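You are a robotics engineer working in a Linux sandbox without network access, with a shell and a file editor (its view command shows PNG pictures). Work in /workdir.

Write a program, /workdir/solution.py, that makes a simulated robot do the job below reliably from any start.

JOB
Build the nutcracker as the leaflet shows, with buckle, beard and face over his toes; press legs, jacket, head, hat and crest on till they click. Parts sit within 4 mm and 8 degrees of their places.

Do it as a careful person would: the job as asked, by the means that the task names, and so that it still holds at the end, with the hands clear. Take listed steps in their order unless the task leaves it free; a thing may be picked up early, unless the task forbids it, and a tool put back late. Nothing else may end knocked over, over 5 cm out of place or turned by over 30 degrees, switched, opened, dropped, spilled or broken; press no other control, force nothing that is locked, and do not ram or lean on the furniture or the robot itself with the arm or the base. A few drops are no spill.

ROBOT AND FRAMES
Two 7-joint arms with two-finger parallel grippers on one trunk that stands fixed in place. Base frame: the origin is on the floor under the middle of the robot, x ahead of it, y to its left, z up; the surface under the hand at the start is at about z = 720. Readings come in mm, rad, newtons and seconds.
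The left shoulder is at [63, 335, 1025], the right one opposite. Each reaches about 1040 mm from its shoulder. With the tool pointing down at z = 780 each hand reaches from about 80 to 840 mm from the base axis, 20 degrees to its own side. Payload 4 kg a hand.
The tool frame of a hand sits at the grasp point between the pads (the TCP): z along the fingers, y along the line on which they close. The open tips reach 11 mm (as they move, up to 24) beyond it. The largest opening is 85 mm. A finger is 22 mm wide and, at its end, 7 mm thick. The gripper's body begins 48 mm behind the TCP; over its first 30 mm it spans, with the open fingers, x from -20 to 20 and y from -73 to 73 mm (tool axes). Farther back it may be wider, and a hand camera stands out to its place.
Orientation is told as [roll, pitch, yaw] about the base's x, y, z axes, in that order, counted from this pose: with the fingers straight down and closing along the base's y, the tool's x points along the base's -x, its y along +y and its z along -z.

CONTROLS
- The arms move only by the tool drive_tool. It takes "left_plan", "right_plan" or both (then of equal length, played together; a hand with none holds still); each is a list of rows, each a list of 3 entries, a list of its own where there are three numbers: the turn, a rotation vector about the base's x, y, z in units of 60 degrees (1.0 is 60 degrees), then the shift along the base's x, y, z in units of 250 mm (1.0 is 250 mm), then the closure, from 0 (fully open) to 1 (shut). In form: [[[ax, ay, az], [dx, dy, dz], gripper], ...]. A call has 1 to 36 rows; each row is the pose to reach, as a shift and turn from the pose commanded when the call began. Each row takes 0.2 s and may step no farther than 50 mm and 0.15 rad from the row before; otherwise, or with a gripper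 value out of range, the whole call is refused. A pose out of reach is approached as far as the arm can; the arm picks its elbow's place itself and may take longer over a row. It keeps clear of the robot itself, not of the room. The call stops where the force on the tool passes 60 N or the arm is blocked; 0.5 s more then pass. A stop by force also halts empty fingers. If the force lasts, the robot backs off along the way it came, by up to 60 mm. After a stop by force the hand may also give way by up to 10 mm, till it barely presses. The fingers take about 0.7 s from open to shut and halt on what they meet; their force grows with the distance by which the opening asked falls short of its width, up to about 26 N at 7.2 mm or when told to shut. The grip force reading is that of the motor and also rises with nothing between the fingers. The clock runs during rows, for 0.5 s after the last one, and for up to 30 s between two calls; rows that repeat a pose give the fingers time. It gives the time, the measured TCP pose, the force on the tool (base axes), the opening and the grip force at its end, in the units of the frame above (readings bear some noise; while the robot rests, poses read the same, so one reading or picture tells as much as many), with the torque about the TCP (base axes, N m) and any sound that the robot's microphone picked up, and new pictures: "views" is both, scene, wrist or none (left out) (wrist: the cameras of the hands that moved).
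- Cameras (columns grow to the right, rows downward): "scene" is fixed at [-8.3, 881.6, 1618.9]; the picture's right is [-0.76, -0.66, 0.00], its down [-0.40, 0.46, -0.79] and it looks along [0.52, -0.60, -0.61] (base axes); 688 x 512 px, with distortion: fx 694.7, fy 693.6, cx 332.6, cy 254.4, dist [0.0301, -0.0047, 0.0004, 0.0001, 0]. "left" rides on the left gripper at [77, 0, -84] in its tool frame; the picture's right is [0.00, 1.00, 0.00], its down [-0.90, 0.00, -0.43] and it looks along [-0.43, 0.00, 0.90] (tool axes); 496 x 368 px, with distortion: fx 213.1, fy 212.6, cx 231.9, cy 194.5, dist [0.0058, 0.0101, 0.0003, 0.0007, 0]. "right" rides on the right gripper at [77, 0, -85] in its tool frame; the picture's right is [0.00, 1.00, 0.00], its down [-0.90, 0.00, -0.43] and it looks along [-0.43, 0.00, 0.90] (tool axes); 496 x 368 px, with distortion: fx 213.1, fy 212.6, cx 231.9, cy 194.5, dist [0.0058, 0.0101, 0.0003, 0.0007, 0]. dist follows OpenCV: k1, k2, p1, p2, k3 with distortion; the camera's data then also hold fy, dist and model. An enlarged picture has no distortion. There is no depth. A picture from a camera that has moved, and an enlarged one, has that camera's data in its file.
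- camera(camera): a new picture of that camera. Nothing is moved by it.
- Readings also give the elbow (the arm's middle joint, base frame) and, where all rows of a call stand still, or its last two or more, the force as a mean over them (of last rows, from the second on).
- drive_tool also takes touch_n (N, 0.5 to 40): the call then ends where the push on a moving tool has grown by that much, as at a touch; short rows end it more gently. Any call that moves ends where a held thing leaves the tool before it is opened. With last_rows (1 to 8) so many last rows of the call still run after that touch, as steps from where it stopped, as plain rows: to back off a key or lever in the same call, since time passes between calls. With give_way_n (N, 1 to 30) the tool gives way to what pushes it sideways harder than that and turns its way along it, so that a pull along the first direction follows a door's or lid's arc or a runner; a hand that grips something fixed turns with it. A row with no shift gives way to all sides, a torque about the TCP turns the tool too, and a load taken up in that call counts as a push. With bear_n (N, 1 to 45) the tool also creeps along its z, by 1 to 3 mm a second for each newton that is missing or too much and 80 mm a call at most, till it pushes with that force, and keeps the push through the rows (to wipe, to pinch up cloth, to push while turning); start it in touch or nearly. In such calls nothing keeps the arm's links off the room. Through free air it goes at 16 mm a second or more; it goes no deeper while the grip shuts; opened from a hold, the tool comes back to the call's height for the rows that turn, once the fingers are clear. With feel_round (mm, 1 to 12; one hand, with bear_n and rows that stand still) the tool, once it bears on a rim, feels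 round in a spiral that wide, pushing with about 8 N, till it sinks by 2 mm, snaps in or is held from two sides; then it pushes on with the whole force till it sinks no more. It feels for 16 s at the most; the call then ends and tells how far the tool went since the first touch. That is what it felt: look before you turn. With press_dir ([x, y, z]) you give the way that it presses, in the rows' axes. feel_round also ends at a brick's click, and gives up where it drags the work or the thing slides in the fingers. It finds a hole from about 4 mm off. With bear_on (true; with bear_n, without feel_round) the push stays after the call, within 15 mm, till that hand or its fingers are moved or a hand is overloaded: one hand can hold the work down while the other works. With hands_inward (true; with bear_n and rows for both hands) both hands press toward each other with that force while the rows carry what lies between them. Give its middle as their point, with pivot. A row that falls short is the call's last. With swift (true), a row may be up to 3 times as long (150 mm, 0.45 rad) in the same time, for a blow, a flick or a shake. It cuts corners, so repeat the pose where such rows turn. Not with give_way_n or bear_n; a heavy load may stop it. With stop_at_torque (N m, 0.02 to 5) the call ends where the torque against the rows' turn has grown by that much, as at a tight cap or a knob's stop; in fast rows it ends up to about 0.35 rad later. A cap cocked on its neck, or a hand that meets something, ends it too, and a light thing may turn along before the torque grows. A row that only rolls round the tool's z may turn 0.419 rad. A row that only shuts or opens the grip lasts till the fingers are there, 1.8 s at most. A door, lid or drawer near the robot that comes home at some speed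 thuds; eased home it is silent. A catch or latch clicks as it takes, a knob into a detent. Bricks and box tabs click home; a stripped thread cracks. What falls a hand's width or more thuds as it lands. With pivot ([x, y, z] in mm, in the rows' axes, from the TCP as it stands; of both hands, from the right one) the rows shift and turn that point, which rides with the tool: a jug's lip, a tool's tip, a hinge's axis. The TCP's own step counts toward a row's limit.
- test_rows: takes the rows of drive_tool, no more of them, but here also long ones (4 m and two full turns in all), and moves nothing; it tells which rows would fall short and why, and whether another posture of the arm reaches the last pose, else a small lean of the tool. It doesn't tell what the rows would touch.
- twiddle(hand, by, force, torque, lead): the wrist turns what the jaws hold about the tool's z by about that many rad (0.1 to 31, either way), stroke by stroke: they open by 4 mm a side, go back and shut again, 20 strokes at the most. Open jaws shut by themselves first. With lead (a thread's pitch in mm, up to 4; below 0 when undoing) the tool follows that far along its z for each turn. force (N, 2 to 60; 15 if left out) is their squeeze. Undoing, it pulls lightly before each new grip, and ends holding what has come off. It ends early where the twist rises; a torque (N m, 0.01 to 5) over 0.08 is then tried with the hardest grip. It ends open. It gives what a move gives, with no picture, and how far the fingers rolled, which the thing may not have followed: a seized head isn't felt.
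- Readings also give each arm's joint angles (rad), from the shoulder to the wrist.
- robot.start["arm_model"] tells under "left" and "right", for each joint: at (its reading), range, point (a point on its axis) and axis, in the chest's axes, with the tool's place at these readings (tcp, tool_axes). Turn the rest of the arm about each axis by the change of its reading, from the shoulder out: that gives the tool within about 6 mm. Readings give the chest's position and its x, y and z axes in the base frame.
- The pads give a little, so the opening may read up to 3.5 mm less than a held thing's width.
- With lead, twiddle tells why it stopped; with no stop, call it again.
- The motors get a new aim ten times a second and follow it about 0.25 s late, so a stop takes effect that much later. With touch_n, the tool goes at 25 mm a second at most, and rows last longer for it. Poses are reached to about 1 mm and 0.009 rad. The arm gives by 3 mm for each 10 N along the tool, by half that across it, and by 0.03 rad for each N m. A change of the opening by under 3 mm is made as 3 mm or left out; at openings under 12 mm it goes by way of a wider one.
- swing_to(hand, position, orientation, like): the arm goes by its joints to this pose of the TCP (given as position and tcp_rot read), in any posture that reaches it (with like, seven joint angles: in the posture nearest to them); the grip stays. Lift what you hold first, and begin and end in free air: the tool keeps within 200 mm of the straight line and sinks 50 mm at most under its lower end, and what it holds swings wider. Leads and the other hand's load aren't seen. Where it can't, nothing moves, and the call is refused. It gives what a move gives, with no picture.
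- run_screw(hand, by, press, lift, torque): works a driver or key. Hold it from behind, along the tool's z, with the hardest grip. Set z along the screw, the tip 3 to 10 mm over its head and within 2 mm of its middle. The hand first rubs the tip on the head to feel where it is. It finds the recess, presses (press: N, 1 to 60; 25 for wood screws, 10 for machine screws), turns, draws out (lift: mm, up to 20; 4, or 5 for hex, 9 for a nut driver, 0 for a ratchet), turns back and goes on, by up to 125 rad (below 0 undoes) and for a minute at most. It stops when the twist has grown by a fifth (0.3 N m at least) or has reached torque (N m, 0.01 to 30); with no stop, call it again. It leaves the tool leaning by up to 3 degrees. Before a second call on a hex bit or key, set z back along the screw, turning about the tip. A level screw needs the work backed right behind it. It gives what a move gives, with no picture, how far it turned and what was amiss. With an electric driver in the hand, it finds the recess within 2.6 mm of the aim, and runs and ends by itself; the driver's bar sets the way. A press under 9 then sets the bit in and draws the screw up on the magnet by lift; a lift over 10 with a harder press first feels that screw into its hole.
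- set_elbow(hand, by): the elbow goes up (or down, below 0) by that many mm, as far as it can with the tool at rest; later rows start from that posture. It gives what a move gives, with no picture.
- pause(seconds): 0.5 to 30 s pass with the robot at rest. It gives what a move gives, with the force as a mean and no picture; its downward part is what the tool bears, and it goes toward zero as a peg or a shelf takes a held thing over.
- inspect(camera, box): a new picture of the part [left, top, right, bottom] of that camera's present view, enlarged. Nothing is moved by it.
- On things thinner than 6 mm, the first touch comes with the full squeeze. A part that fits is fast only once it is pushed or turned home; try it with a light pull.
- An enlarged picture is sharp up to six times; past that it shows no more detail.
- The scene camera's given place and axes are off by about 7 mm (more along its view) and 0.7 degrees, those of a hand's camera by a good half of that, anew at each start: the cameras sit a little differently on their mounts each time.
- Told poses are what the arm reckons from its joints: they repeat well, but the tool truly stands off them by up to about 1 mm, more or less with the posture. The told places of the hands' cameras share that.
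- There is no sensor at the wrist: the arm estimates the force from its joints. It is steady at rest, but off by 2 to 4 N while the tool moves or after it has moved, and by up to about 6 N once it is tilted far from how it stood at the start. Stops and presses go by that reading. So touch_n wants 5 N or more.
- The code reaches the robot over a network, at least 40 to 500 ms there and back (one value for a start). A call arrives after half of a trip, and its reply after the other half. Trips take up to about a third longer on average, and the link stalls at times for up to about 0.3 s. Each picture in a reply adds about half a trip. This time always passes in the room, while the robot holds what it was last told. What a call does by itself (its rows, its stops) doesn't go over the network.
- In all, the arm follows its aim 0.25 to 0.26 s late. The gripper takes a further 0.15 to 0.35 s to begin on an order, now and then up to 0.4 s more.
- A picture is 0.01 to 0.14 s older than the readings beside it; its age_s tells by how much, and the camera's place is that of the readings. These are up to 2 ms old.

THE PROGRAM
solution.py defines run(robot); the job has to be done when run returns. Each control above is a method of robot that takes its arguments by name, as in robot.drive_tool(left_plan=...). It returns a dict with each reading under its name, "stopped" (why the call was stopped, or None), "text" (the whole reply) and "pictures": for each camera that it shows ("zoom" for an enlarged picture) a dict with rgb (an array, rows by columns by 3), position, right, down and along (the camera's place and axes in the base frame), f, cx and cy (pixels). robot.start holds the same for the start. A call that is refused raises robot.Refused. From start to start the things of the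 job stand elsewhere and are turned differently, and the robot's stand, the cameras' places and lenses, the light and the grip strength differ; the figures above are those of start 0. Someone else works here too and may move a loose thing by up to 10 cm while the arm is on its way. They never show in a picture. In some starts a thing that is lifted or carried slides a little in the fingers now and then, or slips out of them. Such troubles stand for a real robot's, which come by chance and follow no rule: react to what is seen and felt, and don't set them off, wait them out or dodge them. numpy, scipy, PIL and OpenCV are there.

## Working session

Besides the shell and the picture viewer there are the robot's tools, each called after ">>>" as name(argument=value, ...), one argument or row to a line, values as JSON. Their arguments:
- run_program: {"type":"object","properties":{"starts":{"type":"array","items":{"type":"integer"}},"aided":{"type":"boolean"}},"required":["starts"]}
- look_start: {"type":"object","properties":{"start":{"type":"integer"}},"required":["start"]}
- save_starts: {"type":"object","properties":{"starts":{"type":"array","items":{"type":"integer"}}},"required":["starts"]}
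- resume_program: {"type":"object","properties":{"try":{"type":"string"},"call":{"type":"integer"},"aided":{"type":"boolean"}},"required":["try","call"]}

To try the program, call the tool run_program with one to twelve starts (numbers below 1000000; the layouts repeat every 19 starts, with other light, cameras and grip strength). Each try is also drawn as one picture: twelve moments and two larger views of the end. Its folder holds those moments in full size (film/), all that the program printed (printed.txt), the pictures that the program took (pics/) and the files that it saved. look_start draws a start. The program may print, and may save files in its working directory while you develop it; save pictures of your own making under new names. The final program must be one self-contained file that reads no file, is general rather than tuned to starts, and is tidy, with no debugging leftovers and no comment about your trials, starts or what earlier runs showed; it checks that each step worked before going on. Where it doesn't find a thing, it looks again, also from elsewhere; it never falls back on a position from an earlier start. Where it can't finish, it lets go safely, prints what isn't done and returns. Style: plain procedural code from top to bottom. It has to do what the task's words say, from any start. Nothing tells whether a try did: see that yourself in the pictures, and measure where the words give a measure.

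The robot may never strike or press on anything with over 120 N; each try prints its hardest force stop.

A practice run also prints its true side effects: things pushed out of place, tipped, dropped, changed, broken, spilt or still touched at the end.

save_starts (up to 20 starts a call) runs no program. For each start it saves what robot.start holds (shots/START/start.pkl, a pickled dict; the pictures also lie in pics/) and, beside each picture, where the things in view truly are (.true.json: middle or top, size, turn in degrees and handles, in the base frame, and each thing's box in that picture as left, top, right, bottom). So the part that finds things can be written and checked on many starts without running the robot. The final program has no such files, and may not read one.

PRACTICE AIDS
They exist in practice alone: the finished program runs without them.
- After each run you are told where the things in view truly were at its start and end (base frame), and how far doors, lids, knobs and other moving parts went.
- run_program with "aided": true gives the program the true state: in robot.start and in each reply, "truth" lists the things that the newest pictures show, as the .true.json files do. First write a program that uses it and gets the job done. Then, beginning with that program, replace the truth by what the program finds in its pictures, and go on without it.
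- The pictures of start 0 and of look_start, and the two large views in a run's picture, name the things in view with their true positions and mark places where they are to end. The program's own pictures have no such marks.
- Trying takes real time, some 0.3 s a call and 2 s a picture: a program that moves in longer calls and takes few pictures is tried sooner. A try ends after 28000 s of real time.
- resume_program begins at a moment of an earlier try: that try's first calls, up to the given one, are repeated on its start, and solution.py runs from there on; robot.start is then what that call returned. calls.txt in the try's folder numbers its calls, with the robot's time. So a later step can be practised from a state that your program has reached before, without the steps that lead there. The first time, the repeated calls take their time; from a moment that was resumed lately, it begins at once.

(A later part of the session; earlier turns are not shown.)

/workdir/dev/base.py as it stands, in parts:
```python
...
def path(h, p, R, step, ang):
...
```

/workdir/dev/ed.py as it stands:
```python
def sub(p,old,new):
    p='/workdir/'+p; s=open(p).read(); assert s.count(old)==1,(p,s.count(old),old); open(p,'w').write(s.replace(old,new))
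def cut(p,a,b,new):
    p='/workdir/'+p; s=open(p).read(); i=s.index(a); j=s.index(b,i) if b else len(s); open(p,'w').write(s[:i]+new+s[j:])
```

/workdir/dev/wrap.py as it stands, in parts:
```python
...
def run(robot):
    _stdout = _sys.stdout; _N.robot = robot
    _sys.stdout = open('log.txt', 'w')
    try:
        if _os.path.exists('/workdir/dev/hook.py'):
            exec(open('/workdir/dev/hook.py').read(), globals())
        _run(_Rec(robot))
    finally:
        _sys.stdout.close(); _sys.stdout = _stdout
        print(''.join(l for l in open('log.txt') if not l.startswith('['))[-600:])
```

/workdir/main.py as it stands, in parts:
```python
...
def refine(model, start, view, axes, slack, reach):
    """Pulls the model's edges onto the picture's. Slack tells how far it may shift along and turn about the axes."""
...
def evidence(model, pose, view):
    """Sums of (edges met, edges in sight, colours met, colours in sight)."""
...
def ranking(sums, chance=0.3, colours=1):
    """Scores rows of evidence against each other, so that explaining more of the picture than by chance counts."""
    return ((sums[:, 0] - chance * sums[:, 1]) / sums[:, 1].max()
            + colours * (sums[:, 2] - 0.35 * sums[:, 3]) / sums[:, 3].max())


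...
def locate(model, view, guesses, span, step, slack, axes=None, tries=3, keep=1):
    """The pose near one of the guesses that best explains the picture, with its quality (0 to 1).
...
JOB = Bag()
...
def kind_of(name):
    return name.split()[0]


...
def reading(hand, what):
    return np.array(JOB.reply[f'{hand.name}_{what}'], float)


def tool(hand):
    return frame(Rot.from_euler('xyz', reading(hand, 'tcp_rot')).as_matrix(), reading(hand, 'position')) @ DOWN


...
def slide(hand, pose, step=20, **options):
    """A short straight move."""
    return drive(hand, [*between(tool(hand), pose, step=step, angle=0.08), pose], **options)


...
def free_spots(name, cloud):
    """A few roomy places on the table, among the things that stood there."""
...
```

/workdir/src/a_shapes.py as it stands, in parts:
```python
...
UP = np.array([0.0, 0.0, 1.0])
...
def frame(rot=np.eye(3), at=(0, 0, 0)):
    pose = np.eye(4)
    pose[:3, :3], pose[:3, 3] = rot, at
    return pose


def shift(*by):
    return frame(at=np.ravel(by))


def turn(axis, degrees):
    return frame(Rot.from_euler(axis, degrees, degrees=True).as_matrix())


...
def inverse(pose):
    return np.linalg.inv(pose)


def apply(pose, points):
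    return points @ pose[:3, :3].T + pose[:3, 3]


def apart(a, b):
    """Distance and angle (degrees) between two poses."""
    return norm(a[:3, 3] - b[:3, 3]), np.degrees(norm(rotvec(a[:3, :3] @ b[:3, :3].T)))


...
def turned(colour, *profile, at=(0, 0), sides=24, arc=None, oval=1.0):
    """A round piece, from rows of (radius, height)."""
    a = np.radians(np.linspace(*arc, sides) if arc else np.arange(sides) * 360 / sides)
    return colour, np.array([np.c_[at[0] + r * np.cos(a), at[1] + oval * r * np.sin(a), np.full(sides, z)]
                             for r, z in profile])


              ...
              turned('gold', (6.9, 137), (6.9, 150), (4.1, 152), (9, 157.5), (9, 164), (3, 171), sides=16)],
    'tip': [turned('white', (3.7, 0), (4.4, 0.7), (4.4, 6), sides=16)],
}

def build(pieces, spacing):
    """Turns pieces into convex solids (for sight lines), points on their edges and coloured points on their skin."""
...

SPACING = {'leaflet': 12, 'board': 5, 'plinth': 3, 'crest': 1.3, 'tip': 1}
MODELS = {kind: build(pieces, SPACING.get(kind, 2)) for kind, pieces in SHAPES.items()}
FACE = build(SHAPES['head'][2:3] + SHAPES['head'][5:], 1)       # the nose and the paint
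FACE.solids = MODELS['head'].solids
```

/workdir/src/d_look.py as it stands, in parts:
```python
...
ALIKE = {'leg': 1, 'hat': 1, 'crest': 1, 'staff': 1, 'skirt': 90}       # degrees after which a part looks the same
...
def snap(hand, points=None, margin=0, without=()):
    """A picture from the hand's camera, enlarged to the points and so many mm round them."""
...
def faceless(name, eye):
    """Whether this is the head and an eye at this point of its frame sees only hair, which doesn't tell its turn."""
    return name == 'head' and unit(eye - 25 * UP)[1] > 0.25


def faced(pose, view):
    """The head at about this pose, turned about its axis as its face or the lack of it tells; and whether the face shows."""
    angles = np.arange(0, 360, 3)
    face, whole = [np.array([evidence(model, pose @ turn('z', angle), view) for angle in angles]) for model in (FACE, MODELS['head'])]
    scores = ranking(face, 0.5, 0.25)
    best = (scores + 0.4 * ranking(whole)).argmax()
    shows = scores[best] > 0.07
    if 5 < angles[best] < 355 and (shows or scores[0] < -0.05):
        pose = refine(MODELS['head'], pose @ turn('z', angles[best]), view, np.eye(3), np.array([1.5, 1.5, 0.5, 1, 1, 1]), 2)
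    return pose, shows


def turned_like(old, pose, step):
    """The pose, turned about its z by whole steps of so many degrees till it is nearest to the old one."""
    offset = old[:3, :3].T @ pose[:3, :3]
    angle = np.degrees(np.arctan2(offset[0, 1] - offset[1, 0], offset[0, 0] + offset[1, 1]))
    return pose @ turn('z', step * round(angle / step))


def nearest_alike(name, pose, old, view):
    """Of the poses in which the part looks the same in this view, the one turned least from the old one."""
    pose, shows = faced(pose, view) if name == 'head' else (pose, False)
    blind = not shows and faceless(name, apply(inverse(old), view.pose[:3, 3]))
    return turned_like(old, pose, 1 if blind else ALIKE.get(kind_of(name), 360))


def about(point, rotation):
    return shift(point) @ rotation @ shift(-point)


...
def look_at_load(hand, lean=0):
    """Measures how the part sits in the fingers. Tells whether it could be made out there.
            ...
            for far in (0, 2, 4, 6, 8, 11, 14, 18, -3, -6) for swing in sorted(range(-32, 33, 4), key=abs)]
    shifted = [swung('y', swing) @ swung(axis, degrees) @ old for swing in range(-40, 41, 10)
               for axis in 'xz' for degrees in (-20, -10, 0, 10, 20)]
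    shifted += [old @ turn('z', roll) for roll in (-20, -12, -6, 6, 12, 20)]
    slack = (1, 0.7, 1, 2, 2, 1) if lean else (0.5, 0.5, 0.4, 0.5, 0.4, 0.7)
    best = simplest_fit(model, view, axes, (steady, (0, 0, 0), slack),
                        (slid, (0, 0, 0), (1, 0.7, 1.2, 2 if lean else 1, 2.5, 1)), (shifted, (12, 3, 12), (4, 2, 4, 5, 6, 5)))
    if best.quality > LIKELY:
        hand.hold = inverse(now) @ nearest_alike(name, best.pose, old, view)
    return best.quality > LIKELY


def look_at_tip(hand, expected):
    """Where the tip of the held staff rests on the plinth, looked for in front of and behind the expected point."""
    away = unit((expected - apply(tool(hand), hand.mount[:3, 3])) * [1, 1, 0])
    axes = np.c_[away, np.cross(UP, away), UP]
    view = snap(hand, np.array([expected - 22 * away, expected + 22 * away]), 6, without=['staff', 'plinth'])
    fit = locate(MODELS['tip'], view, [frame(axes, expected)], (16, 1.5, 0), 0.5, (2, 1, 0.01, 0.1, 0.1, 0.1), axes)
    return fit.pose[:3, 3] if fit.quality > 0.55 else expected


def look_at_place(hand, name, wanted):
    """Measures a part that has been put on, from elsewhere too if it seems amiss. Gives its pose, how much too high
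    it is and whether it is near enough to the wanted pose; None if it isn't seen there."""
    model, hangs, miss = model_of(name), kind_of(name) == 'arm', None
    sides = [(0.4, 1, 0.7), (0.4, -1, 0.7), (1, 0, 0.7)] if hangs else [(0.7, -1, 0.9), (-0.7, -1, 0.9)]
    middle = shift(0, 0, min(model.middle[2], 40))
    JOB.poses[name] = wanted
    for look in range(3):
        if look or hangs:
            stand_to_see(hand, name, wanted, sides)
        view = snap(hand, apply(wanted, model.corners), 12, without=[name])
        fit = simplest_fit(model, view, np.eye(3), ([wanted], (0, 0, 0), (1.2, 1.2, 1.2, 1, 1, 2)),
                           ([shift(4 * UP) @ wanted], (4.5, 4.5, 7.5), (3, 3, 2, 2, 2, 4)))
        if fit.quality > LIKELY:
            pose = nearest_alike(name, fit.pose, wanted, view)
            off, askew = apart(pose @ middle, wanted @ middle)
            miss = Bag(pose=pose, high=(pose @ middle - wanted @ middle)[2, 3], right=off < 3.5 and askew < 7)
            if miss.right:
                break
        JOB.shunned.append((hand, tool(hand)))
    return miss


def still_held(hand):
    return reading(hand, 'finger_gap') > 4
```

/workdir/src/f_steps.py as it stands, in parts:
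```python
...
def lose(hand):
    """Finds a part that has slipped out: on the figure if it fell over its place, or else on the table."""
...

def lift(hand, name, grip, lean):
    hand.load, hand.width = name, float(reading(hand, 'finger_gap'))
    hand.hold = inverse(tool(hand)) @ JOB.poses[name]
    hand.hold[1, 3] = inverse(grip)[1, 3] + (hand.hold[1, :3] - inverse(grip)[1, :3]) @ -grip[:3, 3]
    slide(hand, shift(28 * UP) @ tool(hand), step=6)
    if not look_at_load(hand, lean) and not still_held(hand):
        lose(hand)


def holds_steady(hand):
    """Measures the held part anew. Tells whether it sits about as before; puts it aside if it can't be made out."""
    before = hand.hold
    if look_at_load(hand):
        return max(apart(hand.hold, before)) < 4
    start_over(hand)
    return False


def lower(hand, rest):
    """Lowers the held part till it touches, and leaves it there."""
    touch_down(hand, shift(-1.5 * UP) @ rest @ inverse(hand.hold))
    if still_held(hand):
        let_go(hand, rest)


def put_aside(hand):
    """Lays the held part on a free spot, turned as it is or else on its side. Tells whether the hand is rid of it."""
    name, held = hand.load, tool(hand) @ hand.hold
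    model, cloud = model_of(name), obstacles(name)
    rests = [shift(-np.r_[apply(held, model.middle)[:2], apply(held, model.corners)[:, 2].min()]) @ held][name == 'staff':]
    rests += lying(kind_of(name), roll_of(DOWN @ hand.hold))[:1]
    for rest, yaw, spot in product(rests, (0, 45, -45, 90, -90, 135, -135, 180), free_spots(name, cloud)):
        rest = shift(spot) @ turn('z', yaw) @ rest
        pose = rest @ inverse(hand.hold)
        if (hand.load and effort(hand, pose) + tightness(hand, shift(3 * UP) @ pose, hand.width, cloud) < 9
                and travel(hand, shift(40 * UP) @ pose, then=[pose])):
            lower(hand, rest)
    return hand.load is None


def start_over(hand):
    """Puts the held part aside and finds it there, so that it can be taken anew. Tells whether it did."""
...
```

```bash
cd /workdir && cat src/c_arm.py | sed -n '/^def begin/,$p'
```

```text
def begin(robot):
    vars(JOB).update(robot=robot, reply=robot.start, table=720.0, poses={}, placed={}, shunned=[], grips={}, top=None,
                     fallen=set(), cramped=False, clicked=False)
    for name, side in (('left', 1), ('right', -1)):
        picture = robot.start['pictures'][name]
        hand = HANDS[name] = Bag(name=name, side=side, shoulder=np.array([61, 333 * side, 1025.0]), opening=85.0,
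                                 eye_error=np.eye(4), doubt=6, gain=np.array([1.04, 1, 0.95]), load=None, hold=None)
        hand.lens = view_of(picture, hand.eye_error, hand.gain)
        hand.mount = inverse(tool(hand)) @ hand.lens.told


def kind_of(name):
    return name.split()[0]


def model_of(name):
    return MODELS[kind_of(name)]


def reading(hand, what):
    return np.array(JOB.reply[f'{hand.name}_{what}'], float)


def tool(hand):
    return frame(Rot.from_euler('xyz', reading(hand, 'tcp_rot')).as_matrix(), reading(hand, 'position')) @ DOWN


def riders_of(name):
    """The parts that sit on the plinth or still on the board, with their places there."""
    if name != 'board':
        return JOB.placed if name == 'plinth' else {}
    return {part: seat for part, seat in ON_BOARD.items()
            if part not in JOB.poses or apart(JOB.poses[part], JOB.poses['board'] @ seat)[0] < 15}


def set_pose(name, pose):
    """Notes where a thing is; what sits on it goes with it."""
    riders = riders_of(name)
    JOB.poses[name] = pose if name in STEPS else levelled(pose)
    JOB.poses.update({part: JOB.poses[name] @ place for part, place in riders.items()})


# ---------------------------------------------------------------- reach and clearance

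def tip(gap):
    """How far the finger tips stand beyond the TCP at this opening."""
    return np.sqrt(57.15 ** 2 - (gap / 2 - 5) ** 2) - 32.1


def hand_boxes(gap):
    """The hand as boxes (x from, to, y from, to, z from, to) in the tool frame, each mirrored in y."""
    g, t = gap / 2, tip(gap)
    wide = max(g + 36, 70)
    knuckle = -47 - 11 * ramp(gap, 66, 35)
    return np.array([[-11, 11, g, g + 7.5, t - 38, t], [-8, 8, g, g + 14, t - 40, t - 6],
                     [-20, 20, 0.6 * g, g + 35, -60, t - 39], [-20, 20, -wide, wide, -90, knuckle],
                     [-20, 20, -min(g + 46, wide), min(g + 46, wide), -70, -47],
                     [-27, 27, -39, 39, -230, -88], [-38, 38, -27, 27, -230, -99], [-54, -29, -18, 18, -120, -82],
                     [37, 98, -14, 14, -124, -81], [0, 80, -47, 47, -172, -137], [-52, 52, -52, 52, -360, -230]])


def load_boxes(name):
    return np.array([np.c_[rings.min((0, 1)), rings.max((0, 1))].ravel()
                     for colour, rings in SHAPES[kind_of(name)] if colour != 'hole'])


def box_distance(poses, boxes, points, mirror=True):
    """For each pose, the least distance from its boxes to the points (below 0 where they overlap)."""
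    middles, halves = np.float32(boxes[:, ::2] + boxes[:, 1::2]) / 2, np.float32(boxes[:, 1::2] - boxes[:, ::2]) / 2
    low, high = (middles - halves).min(0) - 40, (middles + halves).max(0) + 40
    out = np.full(len(poses), 40.0)
    for i, pose in enumerate(np.float32(poses)):
        local = pose[:3, :3].T @ points.T - (pose[:3, 3] @ pose[:3, :3])[:, None]
        if mirror:
            local[1] = np.abs(local[1])
        local = local[:, ((local > low[:, None]) & (local < high[:, None])).all(0)]
        if local.size:
            out[i] = min(40, (np.abs(local - middles[:, :, None]) - halves[:, :, None]).max(1).min())
    return out


def above_table(poses, boxes):
    """How far the lowest corner of the boxes stands above the table."""
    up = poses[..., 2, :3].copy()
    up[..., 1] = -np.abs(up[..., 1])
    lowest = np.minimum(up[..., None, :] * boxes[..., ::2], up[..., None, :] * boxes[..., 1::2]).sum(-1).min(-1)
    return poses[..., 2, 3] + lowest - JOB.table


def solids_besides(name):
    return [solid for other, pose in JOB.poses.items() if other != name for solid in moved_solids(model_of(other).solids, pose)]


def obstacles(without=None):
    """Points on everything that stands on the table."""
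    clouds = [np.array([[0, 0, 0]])]
    for name, pose in JOB.poses.items():
        if name != without:
            model = model_of(name)
            every = max(1, round((4.5 / SPACING.get(kind_of(name), 2)) ** 2))
            clouds.append(apply(pose, np.vstack([model.skin[::every], model.edge[model.sharp][::3]])))
    points = np.vstack(clouds)
    points = np.float32(points[np.abs(points[:, 2] - JOB.table) > 0.5])
    return Bag(points=points, tree=cKDTree(points))


def posture(hand, poses):
    """The arm with its elbow up: wrist and elbow, stretch, wrist bend, the forearm's roll and the whole roll."""
    fingers = poses[..., :3, 2]
    wrist = poses[..., :3, 3] - WRIST_TO_TCP * fingers
    stretch, out = norm(wrist - hand.shoulder), unit(wrist - hand.shoulder)
    along = np.clip((UPPER_ARM ** 2 - FOREARM ** 2 + stretch ** 2) / (2 * stretch), 0, UPPER_ARM - 0.5)[..., None]
    hinge = unit(np.cross(UP, out))
    lift = np.sqrt(UPPER_ARM ** 2 - along ** 2) * np.cross(out, hinge)
    forearm = unit(wrist - hand.shoulder - along * out - lift)
    across = np.cross(hinge, forearm)
    cosine = np.sum(forearm * fingers, -1)
    closing = poses[..., :3, 1]
    closing = closing - (np.sum(closing * forearm, -1) / (1.0001 + cosine))[..., None] * (forearm + fingers)
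    return Bag(wrist=wrist, hub=hand.shoulder + along * out, lift=lift, hinge=hinge, stretch=stretch,
               bend=np.arccos(cosine.clip(-1, 1)),
               roll=np.arctan2(np.sum(fingers * hinge, -1), np.sum(fingers * across, -1)),
               twist=np.arctan2(np.sum(closing * across, -1), -np.sum(closing * hinge, -1)))


def in_reach(arm):
    return (arm.stretch > 290) & (arm.stretch < 733.5) & (arm.bend < 1.95)


def wrap(angle):
    return (angle + np.pi) % (2 * np.pi) - np.pi


def effort(hand, poses):
    """How awkward the poses are for the arm; endless where it can't reach them, or a little above them."""
    arm = posture(hand, poses)
    raised = norm(arm.wrist + 30 * UP - hand.shoulder)
    cost = (1.2 * ramp(raised, 660, 730) ** 2 + ramp(arm.bend, 1.6, 1.95) + 0.3 * ramp(arm.bend, 0.4, 0.1)
            + 0.5 * ramp(np.abs(wrap(arm.twist - arm.roll)), 2.2, np.pi) + 0.5 * ramp(np.abs(arm.roll), 1.2, 2.2)
            + 0.4 * np.arccos(-poses[..., 2, 2].clip(-1, 1)) ** 2 + ramp(arm.hub[..., 2] + arm.lift[..., 2], 1425, 1445))
    failures = sum((np.sum(poses[..., :3, :3] * pose[:3, :3], (-1, -2)) > 2.8) & (norm(poses[..., :3, 3] - pose[:3, 3]) < 45)
                   for shunned_hand, pose in JOB.shunned if shunned_hand is hand)
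    fair = in_reach(arm) & (raised < 733) & (poses[..., 2, 2] < 0.2) & (hand.side * arm.wrist[..., 1] > -180)
    return np.where(fair & (failures < 3), cost + 2 * failures, np.inf)


def near_edge(poses):
    """How near the table's front edge a part is at these poses, where it could fall to the floor."""
    return 2 * ramp(poses[..., 0, 3], 650, 450)


def clearance(hand, poses, gap, cloud, loaded=False):
    """The least room around the hand, its forearm and, if loaded, what it holds."""
    boxes = hand_boxes(gap)
    room = np.minimum(box_distance(poses, boxes, cloud.points), above_table(poses, boxes))
    if loaded:
        room = np.minimum(room, box_distance(poses @ hand.hold, load_boxes(hand.load), cloud.points, mirror=False))
        corners = apply(hand.hold, model_of(hand.load).corners)
        room = np.minimum(room, (poses[:, 2, :3] @ corners.T).min(1) + poses[:, 2, 3] - JOB.table)
    arm = posture(hand, poses)
    sideways = norm(arm.lift)[:, None] * arm.hinge
    elbows = np.array([arm.hub + arm.lift * np.cos(a) + sideways * np.sin(a) for a in (-0.9, 0, 0.9)])
    spots = np.array([arm.wrist + (elbows - arm.wrist) * share for share in (0.2, 0.45, 0.7, 1)])
    return np.minimum(room, cloud.tree.query(spots, distance_upper_bound=100)[0].min((0, 1)) - 55)


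# ---------------------------------------------------------------- moving

def between(start, end, turns=0, step=20, angle=0.12):
    """Poses from after start up to end: a straight shift, the shortest swing and a roll with extra whole turns."""
    axis = np.cross(start[:3, 2], end[:3, 2])
    swing = unit(axis) * np.arctan2(norm(axis), start[:3, 2] @ end[:3, 2])
    roll = rotvec((spin(swing) @ start[:3, :3]).T @ end[:3, :3])[2] + 2 * np.pi * turns
    way = end[:3, 3] - start[:3, 3]
    count = int(np.ceil(max(norm(way) / step, np.hypot(norm(swing), roll) / angle, 1)))
    shares = np.arange(1, count + 1)[:, None] / count
    poses = np.tile(np.eye(4), (count, 1, 1))
    poses[:, :3, :3] = spin(shares * swing) @ start[:3, :3] @ spin(shares * roll * UP)
    poses[:, :3, 3] = start[:3, 3] + shares * way
    return poses


def rows_of(hand, start, poses):
    """The poses as rows; a turn goes on counting past half a circle."""
    rows, before = [], np.zeros(3)
    for pose in poses:
        short = rotvec(pose[:3, :3] @ start[:3, :3].T)
        before = min(short, short - 2 * np.pi * unit(short), key=lambda vector: norm(vector - before))
        rows.append([(before / np.radians(60)).tolist(), ((pose[:3, 3] - start[:3, 3]) / 250).tolist(),
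                     float(np.clip(1 - hand.opening / 85, 0, 1))])
    return {f'{hand.name}_plan': rows}


def drive(hand, poses, **options):
    """Plays the poses as rows. Tells whether all were reached with no stop."""
    start, poses = tool(hand), list(poses)
    while poses:
        count = next((i for i, pose in enumerate(poses) if i == 36 or apart(start, pose)[1] > 150), len(poses))
        JOB.reply = JOB.robot.drive_tool(**rows_of(hand, start, poses[:count]), **options)
        JOB.clicked |= 'snap' in JOB.reply['text']
        if JOB.reply['stopped'] or 'as far as the arm can' in JOB.reply['text']:
            return False
        start, poses = poses[count - 1], poses[count:]
    return True


def slide(hand, pose, step=20, **options):
    """A short straight move."""
    return drive(hand, [*between(tool(hand), pose, step=step, angle=0.08), pose], **options)


def settle(hand, pose, point=np.zeros(3)):
    """Nudges the hand until this point of the tool frame stands where the pose has it."""
    for share in (1, 0.7, 0.7, 0.7):
        now = tool(hand)
        miss = apply(pose, point) - apply(now, point)
        if apart(now, pose)[1] > 0.8:
            slide(hand, pose)
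        elif norm(miss * [1, 1, 0.5]) > 0.8:
            slide(hand, shift(miss * share) @ now)


def ease_off(hand):
    """Takes back the push that stays after a touch or a press, with which the next move would plunge."""
    height = tool(hand)[2, 3]
    for _ in range(5):
        push = reading(hand, 'force')[2] - hand.idle_force
        if push > 2 and tool(hand)[2, 3] < height + 0.8:
            slide(hand, shift(0.62 * push * UP) @ tool(hand))


def touch_down(hand, pose):
    """Goes slowly from free air down to this pose, or till the hand meets something."""
    hand.idle_force = reading(hand, 'force')[2]
    slide(hand, pose, step=2.5, touch_n=7.5)
    ease_off(hand)


def press(hand, force, rows, **options):
    drive(hand, rows, bear_n=force, press_dir=[0, 0, -1], **options)
    ease_off(hand)


def fingers(hand, opening):
    hand.opening = opening
    drive(hand, [tool(hand)])
    return float(reading(hand, 'finger_gap'))


def reachable(hand, poses):
    """Asks the robot whether the arm can follow these poses from where it stands."""
    picked = np.unique(np.linspace(0, len(poses) - 1, min(len(poses), 36)).round().astype(int))
    try:
        return 'every row is in reach' in JOB.robot.test_rows(**rows_of(hand, tool(hand), np.array(poses)[picked]))['text']
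    except JOB.robot.Refused:
        return False


def ways_out(hand, pose, room, margin, wanted):
    """About so many chains of straight moves from this pose into the open, with no less room on the way than there."""
    home = unit((hand.shoulder - pose[:3, 3]) * [1, 1, 0])
    usual = [UP, UP + 0.5 * home, -pose[:3, 2], UP + 1.5 * home, 0.2 * UP + home]
    around = [apply(turn('z', heading), home) + rise * UP for heading in range(0, 360, 30) for rise in (0.1, 1)]
    chain, reached, roots = [pose], [], []
    found = [chain] if room(pose[None])[0] >= margin else []
    for _ in range(5):
        least = min(room(chain[-1][None])[0] - 1, margin)
        for directions in (usual, around):
            for direction in unit(np.array(directions)):
                poses = np.array([shift(direction * far) @ chain[-1] for far in np.r_[7, 15:330:15]])
                rooms = np.full(len(poses), -np.inf)
                for part in np.split(np.arange(len(poses)), [2, 8]):
                    rooms[part] = np.where(in_reach(posture(hand, poses[part])), room(poses[part]), -np.inf)
                    if rooms[part].min() < least:
                        break
                good = np.cumprod(rooms >= least) > 0
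                found += [chain + [out] for out in poses[good & (rooms >= margin)][::3]]
                reached += [(chain + [out], spare) for out, spare in zip(poses[good], rooms[good])]
            if len(found) >= wanted:
                return found
        if not reached:
            break
        roots.append(chain[-1][:3, 3])
        chain = max(reached, key=lambda end: 20 * min(end[1], margin) + norm(end[0][-1][:3, 3] - roots).min())[0]
    return found


def routes(hand, goal):
    """Yields clear routes to the goal, the shortest first: the poses out of the start's surroundings, the extra
    turns on the way across, and the poses into the goal's."""
    start, cloud = tool(hand), obstacles(hand.load)
    gap = max(hand.opening, reading(hand, 'finger_gap'))
    joints = reading(hand, 'joint angles')
    rolled = hand.side * (joints[6] + joints[4])

    def room(poses):
        return clearance(hand, poses, gap, cloud, hand.load is not None)

    def length(chains):
        poses = np.array(chains[0] + chains[1])
        return norm(np.diff(poses[:, :3, 3], axis=0)).sum() + (300 * near_edge(poses @ hand.hold).max() if hand.load else 0)

    if room(goal[None])[0] < -2.5:
        return
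    twists = [np.unwrap(np.r_[rolled, posture(hand, between(start, goal, turns)).twist])[-1] for turns in (0, -1, 1)]
    roll = np.clip(posture(hand, goal).roll, -1.6, 1.6)
    windings = sorted((abs(twist - roll) - 0.5 * (turns == 0), turns) for twist, turns in zip(twists, (0, -1, 1)))
    for margin, wanted in ((22, 8), (10, 8), (8, 150)):
        outs, ins = [ways_out(hand, pose, room, margin, wanted) for pose in (start, goal)]
        pairs = sorted(product(outs[::1 + len(outs) // 80], [chain[::-1] for chain in ins[::1 + len(ins) // 80]]), key=length)
        for _, turns in windings[:2]:
            given = 0
            for out, into in pairs[:20] + pairs[20::1 + len(pairs) // (100 + wanted)]:
                poses = between(out[-1], into[0], turns)
                if (in_reach(posture(hand, poses)).all() and room(poses[2::5]).min(initial=40) >= margin
                        and room(poses).min() >= margin):
                    yield out, turns, into
                    given += 1
                    if given == 2:
                        break


def along(stops, step, angle, turns=0):
    """Poses that lead through the stops, with a halt at each."""
    return [pose for start, end in zip(stops, stops[1:]) if turns or max(apart(start, end)) > 0.01
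            for pose in [*between(start, end, turns, step, angle), end]]


def travel(hand, goal, then=()):
    """Goes to the goal by a clear route, provided that the arm can go on from there through the poses in then."""
    other = HANDS['left' if hand.name == 'right' else 'right']
    mine, theirs = [other.side * np.r_[pose[1, 3], posture(hand, pose).wrist[1]] for pose in (goal, tool(other))]
    if theirs.min() - mine.max() < 400 and apart(tool(other), park_pose(other))[0] > 30:
        park(other)
    for out, turns, into in routes(hand, goal):
        across = [out[-1], into[0]]
        if reachable(hand, along(out, 40, 0.2) + along(across, 40, 0.2, turns) + along(into, 40, 0.2) + [goal, *then]):
            speed = (45, 0.14) if hand.load else (75, 0.3)
            poses = along(out, 30, 0.12) + along(across, *speed, turns) + along(into, 30, 0.12)
            return drive(hand, poses + [goal], swift=hand.load is None)
    return False


def park_pose(hand):
    return shift(430, 600 * hand.side, 1000) @ turn('y', -5) @ turn('z', 180) @ DOWN


def tangled(hand):
    """Whether the arm has wound itself into a posture that hems it in."""
    joints = reading(hand, 'joint angles')
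    return abs(joints[0]) > 2 or joints[1] < 0 or abs(joints[2]) > 1.8 or abs(joints[4]) > 2 or joints[5] < 0


def park(hand):
    """Takes the hand out of the other's way, and untangles its arm."""
    pose = park_pose(hand)
    if travel(hand, pose) and not tangled(hand):
        return
    if apart(tool(hand), pose)[0] > 100 and not travel(hand, frame(tool(hand)[:3, :3], pose[:3, 3])):
        raise GiveUp(f'the {hand.name} arm finds no way back')
    angles = Rot.from_matrix((pose @ DOWN)[:3, :3]).as_euler('xyz')
    with suppress(JOB.robot.Refused):
        JOB.reply = JOB.robot.swing_to(hand=hand.name, position=pose[:3, 3].tolist(), orientation=angles.tolist(),
                                       like=[-0.7, 0.3, 0, 1.7, 0, 1.1, 0.7])


def within_reach(hand, pose):
    """The pose, drawn toward the shoulder as far as the arm needs."""
    arm = posture(hand, pose)
    return shift(unit((hand.shoulder - arm.wrist) * [1, 1, 0]) * max(0, arm.stretch - 720) * 1.15) @ pose
```

```bash
cd /workdir && cat src/e_plan.py; cat dev/ed.py
```

```text
# ---------------------------------------------------------------- planning grips

def grip_lines(point, widest, headings=(0,), dislike=0.0, slant=0, lean=0):
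    """Ways to close the fingers about a point of a part; heading 0 closes along its y.

    A slant tips the closing line toward the part's axis. So does a lean, but the part then rights itself in the grip.
    """
    return [Bag(pose=turn('z', heading * bool(slant)) @ shift(point) @ turn('z', heading * (not slant)) @ turn('x', slant)
                @ DOWN, widest=widest, dislike=dislike, lean=lean, skew=11 if slant % 90 else 3.5) for heading in headings]


def round_from(least):
    """Headings at least so many degrees off the part's front and back."""
    return [heading for heading in range(0, 360, 15) if least <= heading % 180 <= 180 - least]


SQUARE = (0, 90, 180, 270)
GRIP_LINES = {
    'leg': grip_lines((0, 0, 58), 27),
    'skirt': grip_lines((0, 0, 41), 19, SQUARE) + grip_lines((0, 0, 14), 59, round_from(0), 0.8),
    'belt': grip_lines((0, 0, 8), 53, round_from(30)),
    'jacket': (grip_lines((0, 0, 48), 57, round_from(60)) + grip_lines((0, 0, 54), 68, (0, 180), 0.5)
               + grip_lines((0, 0, 74), 15, SQUARE, 0.8) + grip_lines((0, -25, 29), 59, range(0, 360, 30), 1, 90)
               + grip_lines((0, 25, 29), 59, range(0, 360, 30), 1, -90)),
    'arm': (sum((grip_lines((9.5, 0, -1), 23, (0, 180), abs(lean) / 5, lean=lean) for lean in (0, -8, 8, -12, 12, -16, 16, -20, 20)), [])
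            + grip_lines((7.7, 0, -20), 21.5, (0, 180), 1) + grip_lines((7.7, 0, -38), 21.5, round_from(0), 2)),
    'head': grip_lines((0, 0, 30), 49, round_from(30)),
    'hat': grip_lines((0, 0, 30), 57),
    'crest': (grip_lines((0, 0, 18), 20) + grip_lines((0, 0, 14), 29, dislike=1.5, slant=90)
              + sum((grip_lines((0, 0, 14), 33, dislike=2.5, slant=slant) for slant in (-60, -40, -20, 20, 40, 60)), [])),
    'staff': (grip_lines((0, 0, 100), 10) + grip_lines((0, 0, 70), 10, dislike=0.2)
              + grip_lines((0, 0, 161), 19, dislike=1.5)),
}
TILTS = [0] + [side * tilt for tilt in (5, 12, 25, 38, 50, 63, 76, 90, 102, 115, 130) for side in (1, -1)]
PAD_SPOTS = [(0, 16, 0), (0, 10, 0.25), (0, 7, 0.5), (0, 5, 0.8), (6, 5, 1.1), (-6, 5, 1.1), (0, 3, 1.8)]     # aside, deep, dislike
FITS_EVERY = {'leg': 15, 'hat': 15, 'crest': 15, 'staff': 15, 'skirt': 180}       # degrees


def opening_for(width):
    return np.minimum(width + (9 if JOB.cramped else 14), 85)


def pinch(points):
    """What the pads would meet, from points about the finger tips: its width, its middle, and by how far the two
    touches miss each other. None if a small error in placing the pads would change the width."""
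    edge = np.maximum(np.abs(points[:, 0]) - 11, np.abs(points[:, 2] + 19) - 19)
    if not (edge < -2).any() or np.ptp(points[edge < 2, 1]) - np.ptp(points[edge < -2, 1]) > 3:
        return None
    points = points[edge < 0]
    low, high = points[:, 1].min(), points[:, 1].max()
    one, other = points[points[:, 1] < low + 0.4, ::2], points[points[:, 1] > high - 0.4, ::2]
    return Bag(width=high - low, middle=(high + low) / 2, skew=cKDTree(one).query(other)[0].min())


def blindness(kind, eye):
    """How badly a camera at this point of the part's frame can tell the part's pose."""
    model = MODELS[kind]
    points, normals = [values[::1 + len(values) // 200] for values in (model.skin, model.normal)]
    points = points[np.sum(unit(eye - points) * normals, 1) > 0.3]
    heights = points[~hidden(model.solids, points, eye), 2]
    return 2 * ramp(np.ptp(heights) / np.ptp(model.skin[:, 2]), 0.6, 0.3) + 0.5 * faceless(kind, eye)


def grips_of(kind):
    """All grips of a part: tool poses in the part's frame, with widths and dislikes."""
    if kind not in JOB.grips:
        firm = build(firm_pieces(kind), 1.2)
        points, rows = np.float32(np.vstack([firm.skin, firm.edge[firm.sharp]])), []
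        for line, tilt, (aside, deep, shallow) in product(GRIP_LINES[kind], TILTS, PAD_SPOTS):
            tips = turn('y', tilt) @ shift(aside, 0, deep)
            met = pinch(apply(inverse(line.pose @ tips), points))
            if met and met.width < line.widest and met.skew < line.skew and (deep == 10 or not line.lean):
                pose = line.pose @ turn('x', -line.lean) @ tips @ shift(0, met.middle, -tip(met.width))
                if box_distance(pose[None], hand_boxes(met.width)[2:], points[::3])[0] > 1:
                    blind = blindness(kind, apply(pose, HANDS['left'].mount[:3, 3]))
                    rows.append((pose, met.width, line.dislike + shallow + blind, line.lean))
        JOB.grips[kind] = Bag(**dict(zip(('pose', 'width', 'dislike', 'lean'), map(np.array, zip(*rows)))))
    return JOB.grips[kind]


def roll_of(pose):
    """How far a lying part is rolled about its own axis."""
    return np.degrees(np.arctan2(pose[2, 1], -pose[2, 0]))


def turned_copies(name, pose):
    """The poses in which the part would do as well; a round one that lies gets its y axis level."""
    step = FITS_EVERY.get(kind_of(name), 360)
    first = -roll_of(pose) if step < 90 and pose[2, 2] < 0.7 else 0
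    return [pose @ turn('z', first + yaw) for yaw in range(0, 360, step)]


def table_top():
    """The part of the table that is known to be there: all that lies between the things on it."""
    feet = np.vstack([apply(pose, model_of(name).corners)[:, :2] for name, pose in JOB.poses.items()])
    return Delaunay(feet[ConvexHull(feet).vertices])


def free_spots(name, cloud):
    """A few roomy places on the table, among the things that stood there."""
    spots = np.mgrid[570:780:25, -500:550:25, :1].reshape(3, -1).T + JOB.table * UP
    for side in ((30, 0), (-30, 0), (0, 30), (0, -30)):
        spots = spots[JOB.top.find_simplex(spots[:, :2] + side) >= 0]
    room = cloud.tree.query(spots + 20 * UP)[0]
    worth = np.minimum(room, 120) - norm(spots - JOB.poses[name][:3, 3]) / 12 - np.abs(spots[:, 0] - 650) / 10
    chosen = []
    for i in np.argsort(-worth):
        if room[i] > 62 and len(chosen) < 5 and all(norm(spots[i] - other) > 80 for other in chosen):
            chosen.append(spots[i])
    return chosen


def halts(name, cloud, resting):
    """Poses in which the part could be put down on the way, to be taken anew."""
    kind = kind_of(name)
    rests = [] if kind in ('arm', 'staff') else [np.eye(4)]
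    if kind == 'arm' and resting[2, 2] < 0.7:
        rests += [shift(0, 0, 6.2) @ turn('y', 180), lying(kind, 0)[0], lying(kind, 180)[0]]
    if resting[2, 2] < 0.7:
        rests += lying(kind, roll_of(turned_copies(name, resting)[0]))[:1]
    return [shift(spot) @ turn('z', yaw) @ rest for spot in free_spots(name, cloud) for rest in rests
            for yaw in range(0, 360, 15)]


def tightness(hand, pose, width, cloud, rise=25):
    """How cramped it is to take or leave a part at this tool pose and to rise from it; endless where the hand doesn't fit."""
    least = -2 if JOB.cramped else 1
    room = clearance(hand, np.array([pose, shift(rise * UP) @ pose]), width, cloud).min()
    if room > least:
        backed = np.array([pose @ shift(0, 0, -far) for far in (0, 30, 60)])
        room = min(room, clearance(hand, backed, opening_for(width), cloud).min())
    return 1.5 * (max(12 - room, 0) / 11) ** 2 + max(1 - room, 0) if room > least else np.inf


def plan(name, goals, holder=None):
    """The first move of the easiest chain of at most four that takes the part to one of the goals.

    A move takes the part with one hand and leaves it at a goal or on a free spot of the table. With a holder, the
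    first move goes on with the grip that this hand has.
    """
    grips, cloud, hands = grips_of(kind_of(name)), obstacles(name), list(HANDS.values())
    count = len(grips.pose)
    poses, widths = np.vstack([grips.pose] * 2), np.tile(grips.width, 2)
    dislikes, owners = np.tile(grips.dislike, 2) + 4, np.repeat([0, 1], count)
    starts = turned_copies(name, JOB.poses[name])
    if holder:
        poses, widths = np.vstack([poses, inverse(holder.hold)[None]]), np.r_[widths, holder.width]
        dislikes, owners, starts = np.r_[dislikes, np.inf], np.r_[owners, hands.index(holder)], []
    stations, cost, checked = [], np.zeros((0, len(poses))), np.zeros((0, len(poses)), bool)
    boxes = np.array([hand_boxes(gap) for gap in np.r_[widths, opening_for(widths)]])
    for with_halts in (False, True):
        added = halts(name, cloud, JOB.poses[name]) if with_halts else goals + starts
        rows = np.zeros((len(added), len(poses)))
        for row, station in zip(rows, added):
            tools = station @ poses
            row[(above_table(np.vstack([tools] * 2), boxes).reshape(2, -1) < (-2 if holder else 1.3)).any(0)] = np.inf
            for i, hand in enumerate(hands):
                wanted = (owners == i) & (row == 0)
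                row[wanted] = effort(hand, tools[wanted]) + with_halts * (0.1 + near_edge(station))
                if not with_halts and len(starts) and any(station is start for start in starts):
                    row[wanted] += 0.25 * ramp(np.sum(tools[wanted, :3, :3] * tool(hand)[:3, :3], (1, 2)), 3, 2.8)
        stations += added
        cost, checked = np.vstack([cost, rows]), np.vstack([checked, np.isinf(rows)])
        while chain := cheapest_chain(cost, dislikes, len(goals), len(starts), 4 if with_halts else 1):
            unchecked = [(station, grip, rivals) for station, grip, rivals in chain if not checked[station, grip]]
            if not unchecked:
                grip, end = chain[0][1], chain[0 if holder else 1][0]
                return Bag(hand=hands[owners[grip]], width=widths[grip], lean=grips.lean[grip % count],
                           start=stations[chain[0][0]], grip=poses[grip], end=stations[end],
                           goal=end if end < len(goals) else None)
            for station, grip, rivals in unchecked:
                order = np.argsort(np.where(checked[station], np.inf, cost[station] + rivals))
                for other in {grip, *order[:25 if with_halts else 8]}:
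                    if not checked[station, other]:
                        cost[station, other] += tightness(hands[owners[other]], stations[station] @ poses[other],
                                                          widths[other], cloud, hover(name) if station < len(goals) else 25)
                        checked[station, other] = True
    return None


def cheapest_chain(cost, dislikes, goals, starts, moves):
    """The (station, grip, cost of each grip otherwise) at each taking and leaving along the cheapest chain.

    Rows of cost are stations: goals, starts, then halts. Columns are grips; with no starts the last is in hand.
    """
    to_go = np.r_[np.zeros(goals), np.full(len(cost) - goals, np.inf)]
    stages = []
    for _ in range(moves):
        leaving = cost + to_go[:, None]
        carrying = leaving.min(0)
        taking = cost + (carrying + dislikes)
        stages.append((leaving.argmin(0), taking.argmin(1), carrying + dislikes))
        best = taking.min(1)
        to_go = np.r_[np.zeros(goals), np.full(starts, np.inf), best[goals + starts:]]
    if np.isinf(best[goals:goals + starts].min() if starts else carrying[-1]):
        return []
    chain, station = [], goals + best[goals:goals + starts].argmin() if starts else None
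    for leave, take, onward in stages[::-1]:
        grip, so_far = len(dislikes) - 1, np.full(len(dislikes), np.inf)
        if station is not None:
            grip, so_far = take[station], cost[station] + dislikes
            chain.append((station, grip, onward))
        station = leave[grip]
        chain.append((station, grip, so_far))
        if station < goals:
            return chain
def sub(p,old,new):
    p='/workdir/'+p; s=open(p).read(); assert s.count(old)==1,(p,s.count(old),old); open(p,'w').write(s.replace(old,new))
def cut(p,a,b,new):
    p='/workdir/'+p; s=open(p).read(); i=s.index(a); j=s.index(b,i) if b else len(s); open(p,'w').write(s[:i]+new+s[j:])
```

```bash
cd /workdir && cat > /tmp/e1.py <<'EOF'
import sys; sys.path.insert(0,'/workdir/dev')
from ed import *
sub('src/a_shapes.py',"""    'tip': [turned('white', (3.7, 0), (4.4, 0.7), (4.4, 6), sides=16)],
""","")
sub('src/a_shapes.py',", 'crest': 1.3, 'tip': 1}",", 'crest': 1.3}")
sub('src/a_shapes.py',"""FACE.solids = MODELS['head'].solids
""","""FACE.solids = MODELS['head'].solids
TIP = build([turned('white', (2.9, 0), (4.4, 1.5), (4.4, 12), sides=16)], 0.7)       # the staff's foot, with no upper rim
vars(TIP).update({key: vars(TIP)[key][TIP.edge[:, 2] < 11.5] for key in ('edge', 'along', 'left', 'right', 'sharp')})
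""")
cut('src/d_look.py','def faced(','def turned_like','''def faced(pose, view, reach=180):
    """The head at about this pose, turned by so many degrees at most as its face or the lack of it clearly tells;
    and whether the face shows."""
    angles = np.r_[0:180:3, -180:0:3]
    face, whole = [np.array([evidence(model, pose @ turn('z', angle), view) for angle in angles]) for model in (FACE, MODELS['head'])]
    scores = ranking(face, 0.5, 0.25)
    totals = np.where(np.abs(angles) <= reach, scores + 0.4 * ranking(whole), -np.inf)
    best = totals.argmax()
    shows = scores[best] > 0.07
    if abs(angles[best]) > 5 and totals[best] > totals[0] + 0.04 and (shows or scores[0] < -0.05):
        pose = refine(MODELS['head'], pose @ turn('z', angles[best]), view, np.eye(3), np.array([1.5, 1.5, 0.5, 1, 1, 1]), 2)
    return pose, shows


def buckled(pose, view):
    """The belt at about this pose, turned a little where its buckle and its square hole clearly tell so."""
    poses = [pose @ turn('z', angle) for angle in np.r_[0:25:2, -24:0:2]]
    scores = ranking(np.array([evidence(MODELS['belt'], other, view) for other in poses]))
    return poses[scores.argmax()] if scores.max() > scores[0] + 0.03 else pose


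''')
cut('src/d_look.py','def nearest_alike','def about','''def nearest_alike(name, pose, old, view, reach=180):
    """Of the poses in which the part looks the same in this view, the one turned least from the old one."""
    pose, shows = faced(pose, view, reach) if name == 'head' else (buckled(pose, view) if name == 'belt' else pose, False)
    blind = not shows and faceless(name, apply(inverse(old), view.pose[:3, 3]))
    return turned_like(old, pose, 1 if blind else ALIKE.get(kind_of(name), 360))


''')
sub('src/d_look.py',"nearest_alike(name, best.pose, old, view)","nearest_alike(name, best.pose, old, view, 24)")
cut('src/d_look.py',"    view = snap(hand, np.array([expected - 22","def look_at_place",'''    feet = [expected + far * away for far in range(-24, 25, 8)]
    view = snap(hand, np.vstack([feet, feet + 12 * UP]), 7)
    view.blockers = []
    fit = max((locate(TIP, view, [frame(axes, foot)], (4, 1.5, 0), 0.5, (2, 1, 0.01, 0.1, 0.1, 0.1), axes, keep=0) for foot in feet),
              key=lambda option: option.quality)
    return fit.pose[:3, 3] if fit.quality > 0.8 else expected


''')
sub('src/d_look.py',"""            miss = Bag(pose=pose, high=(pose @ middle - wanted @ middle)[2, 3], right=off < 3.5 and askew < 7)
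""","""            miss = Bag(pose=pose, high=(pose @ middle - wanted @ middle)[2, 3],
                       right=off < (9 if name == 'staff' else 3.5) and askew < 7)
""")
cut('src/f_steps.py','def lift(','def lower','''def lift(hand, name, grip, lean):
    hand.load, hand.width, hand.shifts = name, float(reading(hand, 'finger_gap')), 0
    hand.hold = inverse(tool(hand)) @ JOB.poses[name]
    hand.hold[1, 3] = inverse(grip)[1, 3] + (hand.hold[1, :3] - inverse(grip)[1, :3]) @ -grip[:3, 3]
    slide(hand, shift(28 * UP) @ tool(hand), step=6)
    if not look_at_load(hand, lean) and not still_held(hand):
        lose(hand)


def holds_steady(hand):
    """Measures the held part anew. Tells whether it sits about as before; puts it aside if it can't be made out or
    keeps shifting."""
    before = hand.hold
    if look_at_load(hand):
        steady = max(apart(hand.hold, before)) < 4
        hand.shifts += not steady
        if steady or hand.shifts < 6:
            return steady
    start_over(hand)
    return False


''')
cut('src/f_steps.py',"    for rest, yaw, spot in product(rests,","        pose = rest @ inverse(hand.hold)\n        if (hand.load and",'''    for gap, rest, yaw, spot in product((0, 15), rests, (0, 45, -45, 90, -90, 135, -135, 180), free_spots(name, cloud)):
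        rest = shift(spot + gap * UP) @ turn('z', yaw) @ rest
''')
EOF
python3 /tmp/e1.py && grep -n "tip'" src/*.py dev/wrap.py dev/replay.py dev/flow*.py | head; sed -n 1,40p dev/replay.py; cat dev/resume_hook.py
```

```text
dev/wrap.py:77:_trace('look_at_tip', lambda r, hand, e: f'p{_N.pic} {r} exp {e} d {r - e}')
import pickle,sys,glob,numpy as np
sys.path.insert(0,'/workdir')
import main as M
from main import *
np.set_printoptions(precision=1,suppress=True,linewidth=200)
def rundir(r): a,b=r.split('_'); return f'/workdir/runs/{int(a):03d}_start{b}'
def load(run,n):
    d=rundir(run)
    kind,placed,pic,pose,blk,gain,guesses,a,k,r=pickle.load(open(f'{d}/f{n:03d}.pkl','rb'))
    v=view_of(pickle.load(open(f'{d}/p{pic:03d}.pkl','rb')),np.eye(4),gain if gain is not None else np.ones(3)); v.pose=pose; v.blockers=blk
    m=with_riders(kind[:-1],{'plinth+':placed,'board+':ON_BOARD}.get(kind,{})) if kind.endswith('+') else MODELS[kind]
    try: t=pickle.load(open(f'{d}/t{pic:03d}.pkl','rb'))
    except Exception: t=None
    return Bag(kind=kind,model=m,view=v,guesses=guesses,a=a,k=k,r=r,truth=t)
def overlay(model,pose,view,scale=1):
    im=(255*(view.rgb/255)**0.8).astype(np.uint8)
    im=cv2.resize(im,None,fx=scale,fy=scale,interpolation=cv2.INTER_CUBIC)
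    for u,v in project(view,apply(pose,visible(model,pose,view,900).edge))[0]: cv2.circle(im,(int((u+.5)*scale),int((v+.5)*scale)),scale//2,(0,255,0),-1 if scale>1 else 1)
    return im[...,::-1]
def ev(f,p):
    e=evidence(f.model,p,f.view); return f'e{e[0]/e[1]:.2f} c{e[2]/e[3]:.2f} n{e[1]:.0f}'
def _run(robot):
    call, job, hands = _pk.load(open(STATE,'rb'))
    _N.call = call; JOB.reply = {}
    r = robot.pause(seconds=0.5)
    r = dict(r, pictures={n: robot.r.camera(camera=n)['pictures'][n] for n in ('left','right')})
    robot.start = r
    _begin = globals()['begin']
    def begin(robot):
        _begin(robot); vars(JOB).update(job)
        for h in hands: vars(HANDS[h]).update(hands[h])
    globals()['begin'] = begin
    globals()['get_bearings'] = lambda: None
    _main(robot)grep: dev/flow*.py: No such file or directory
```

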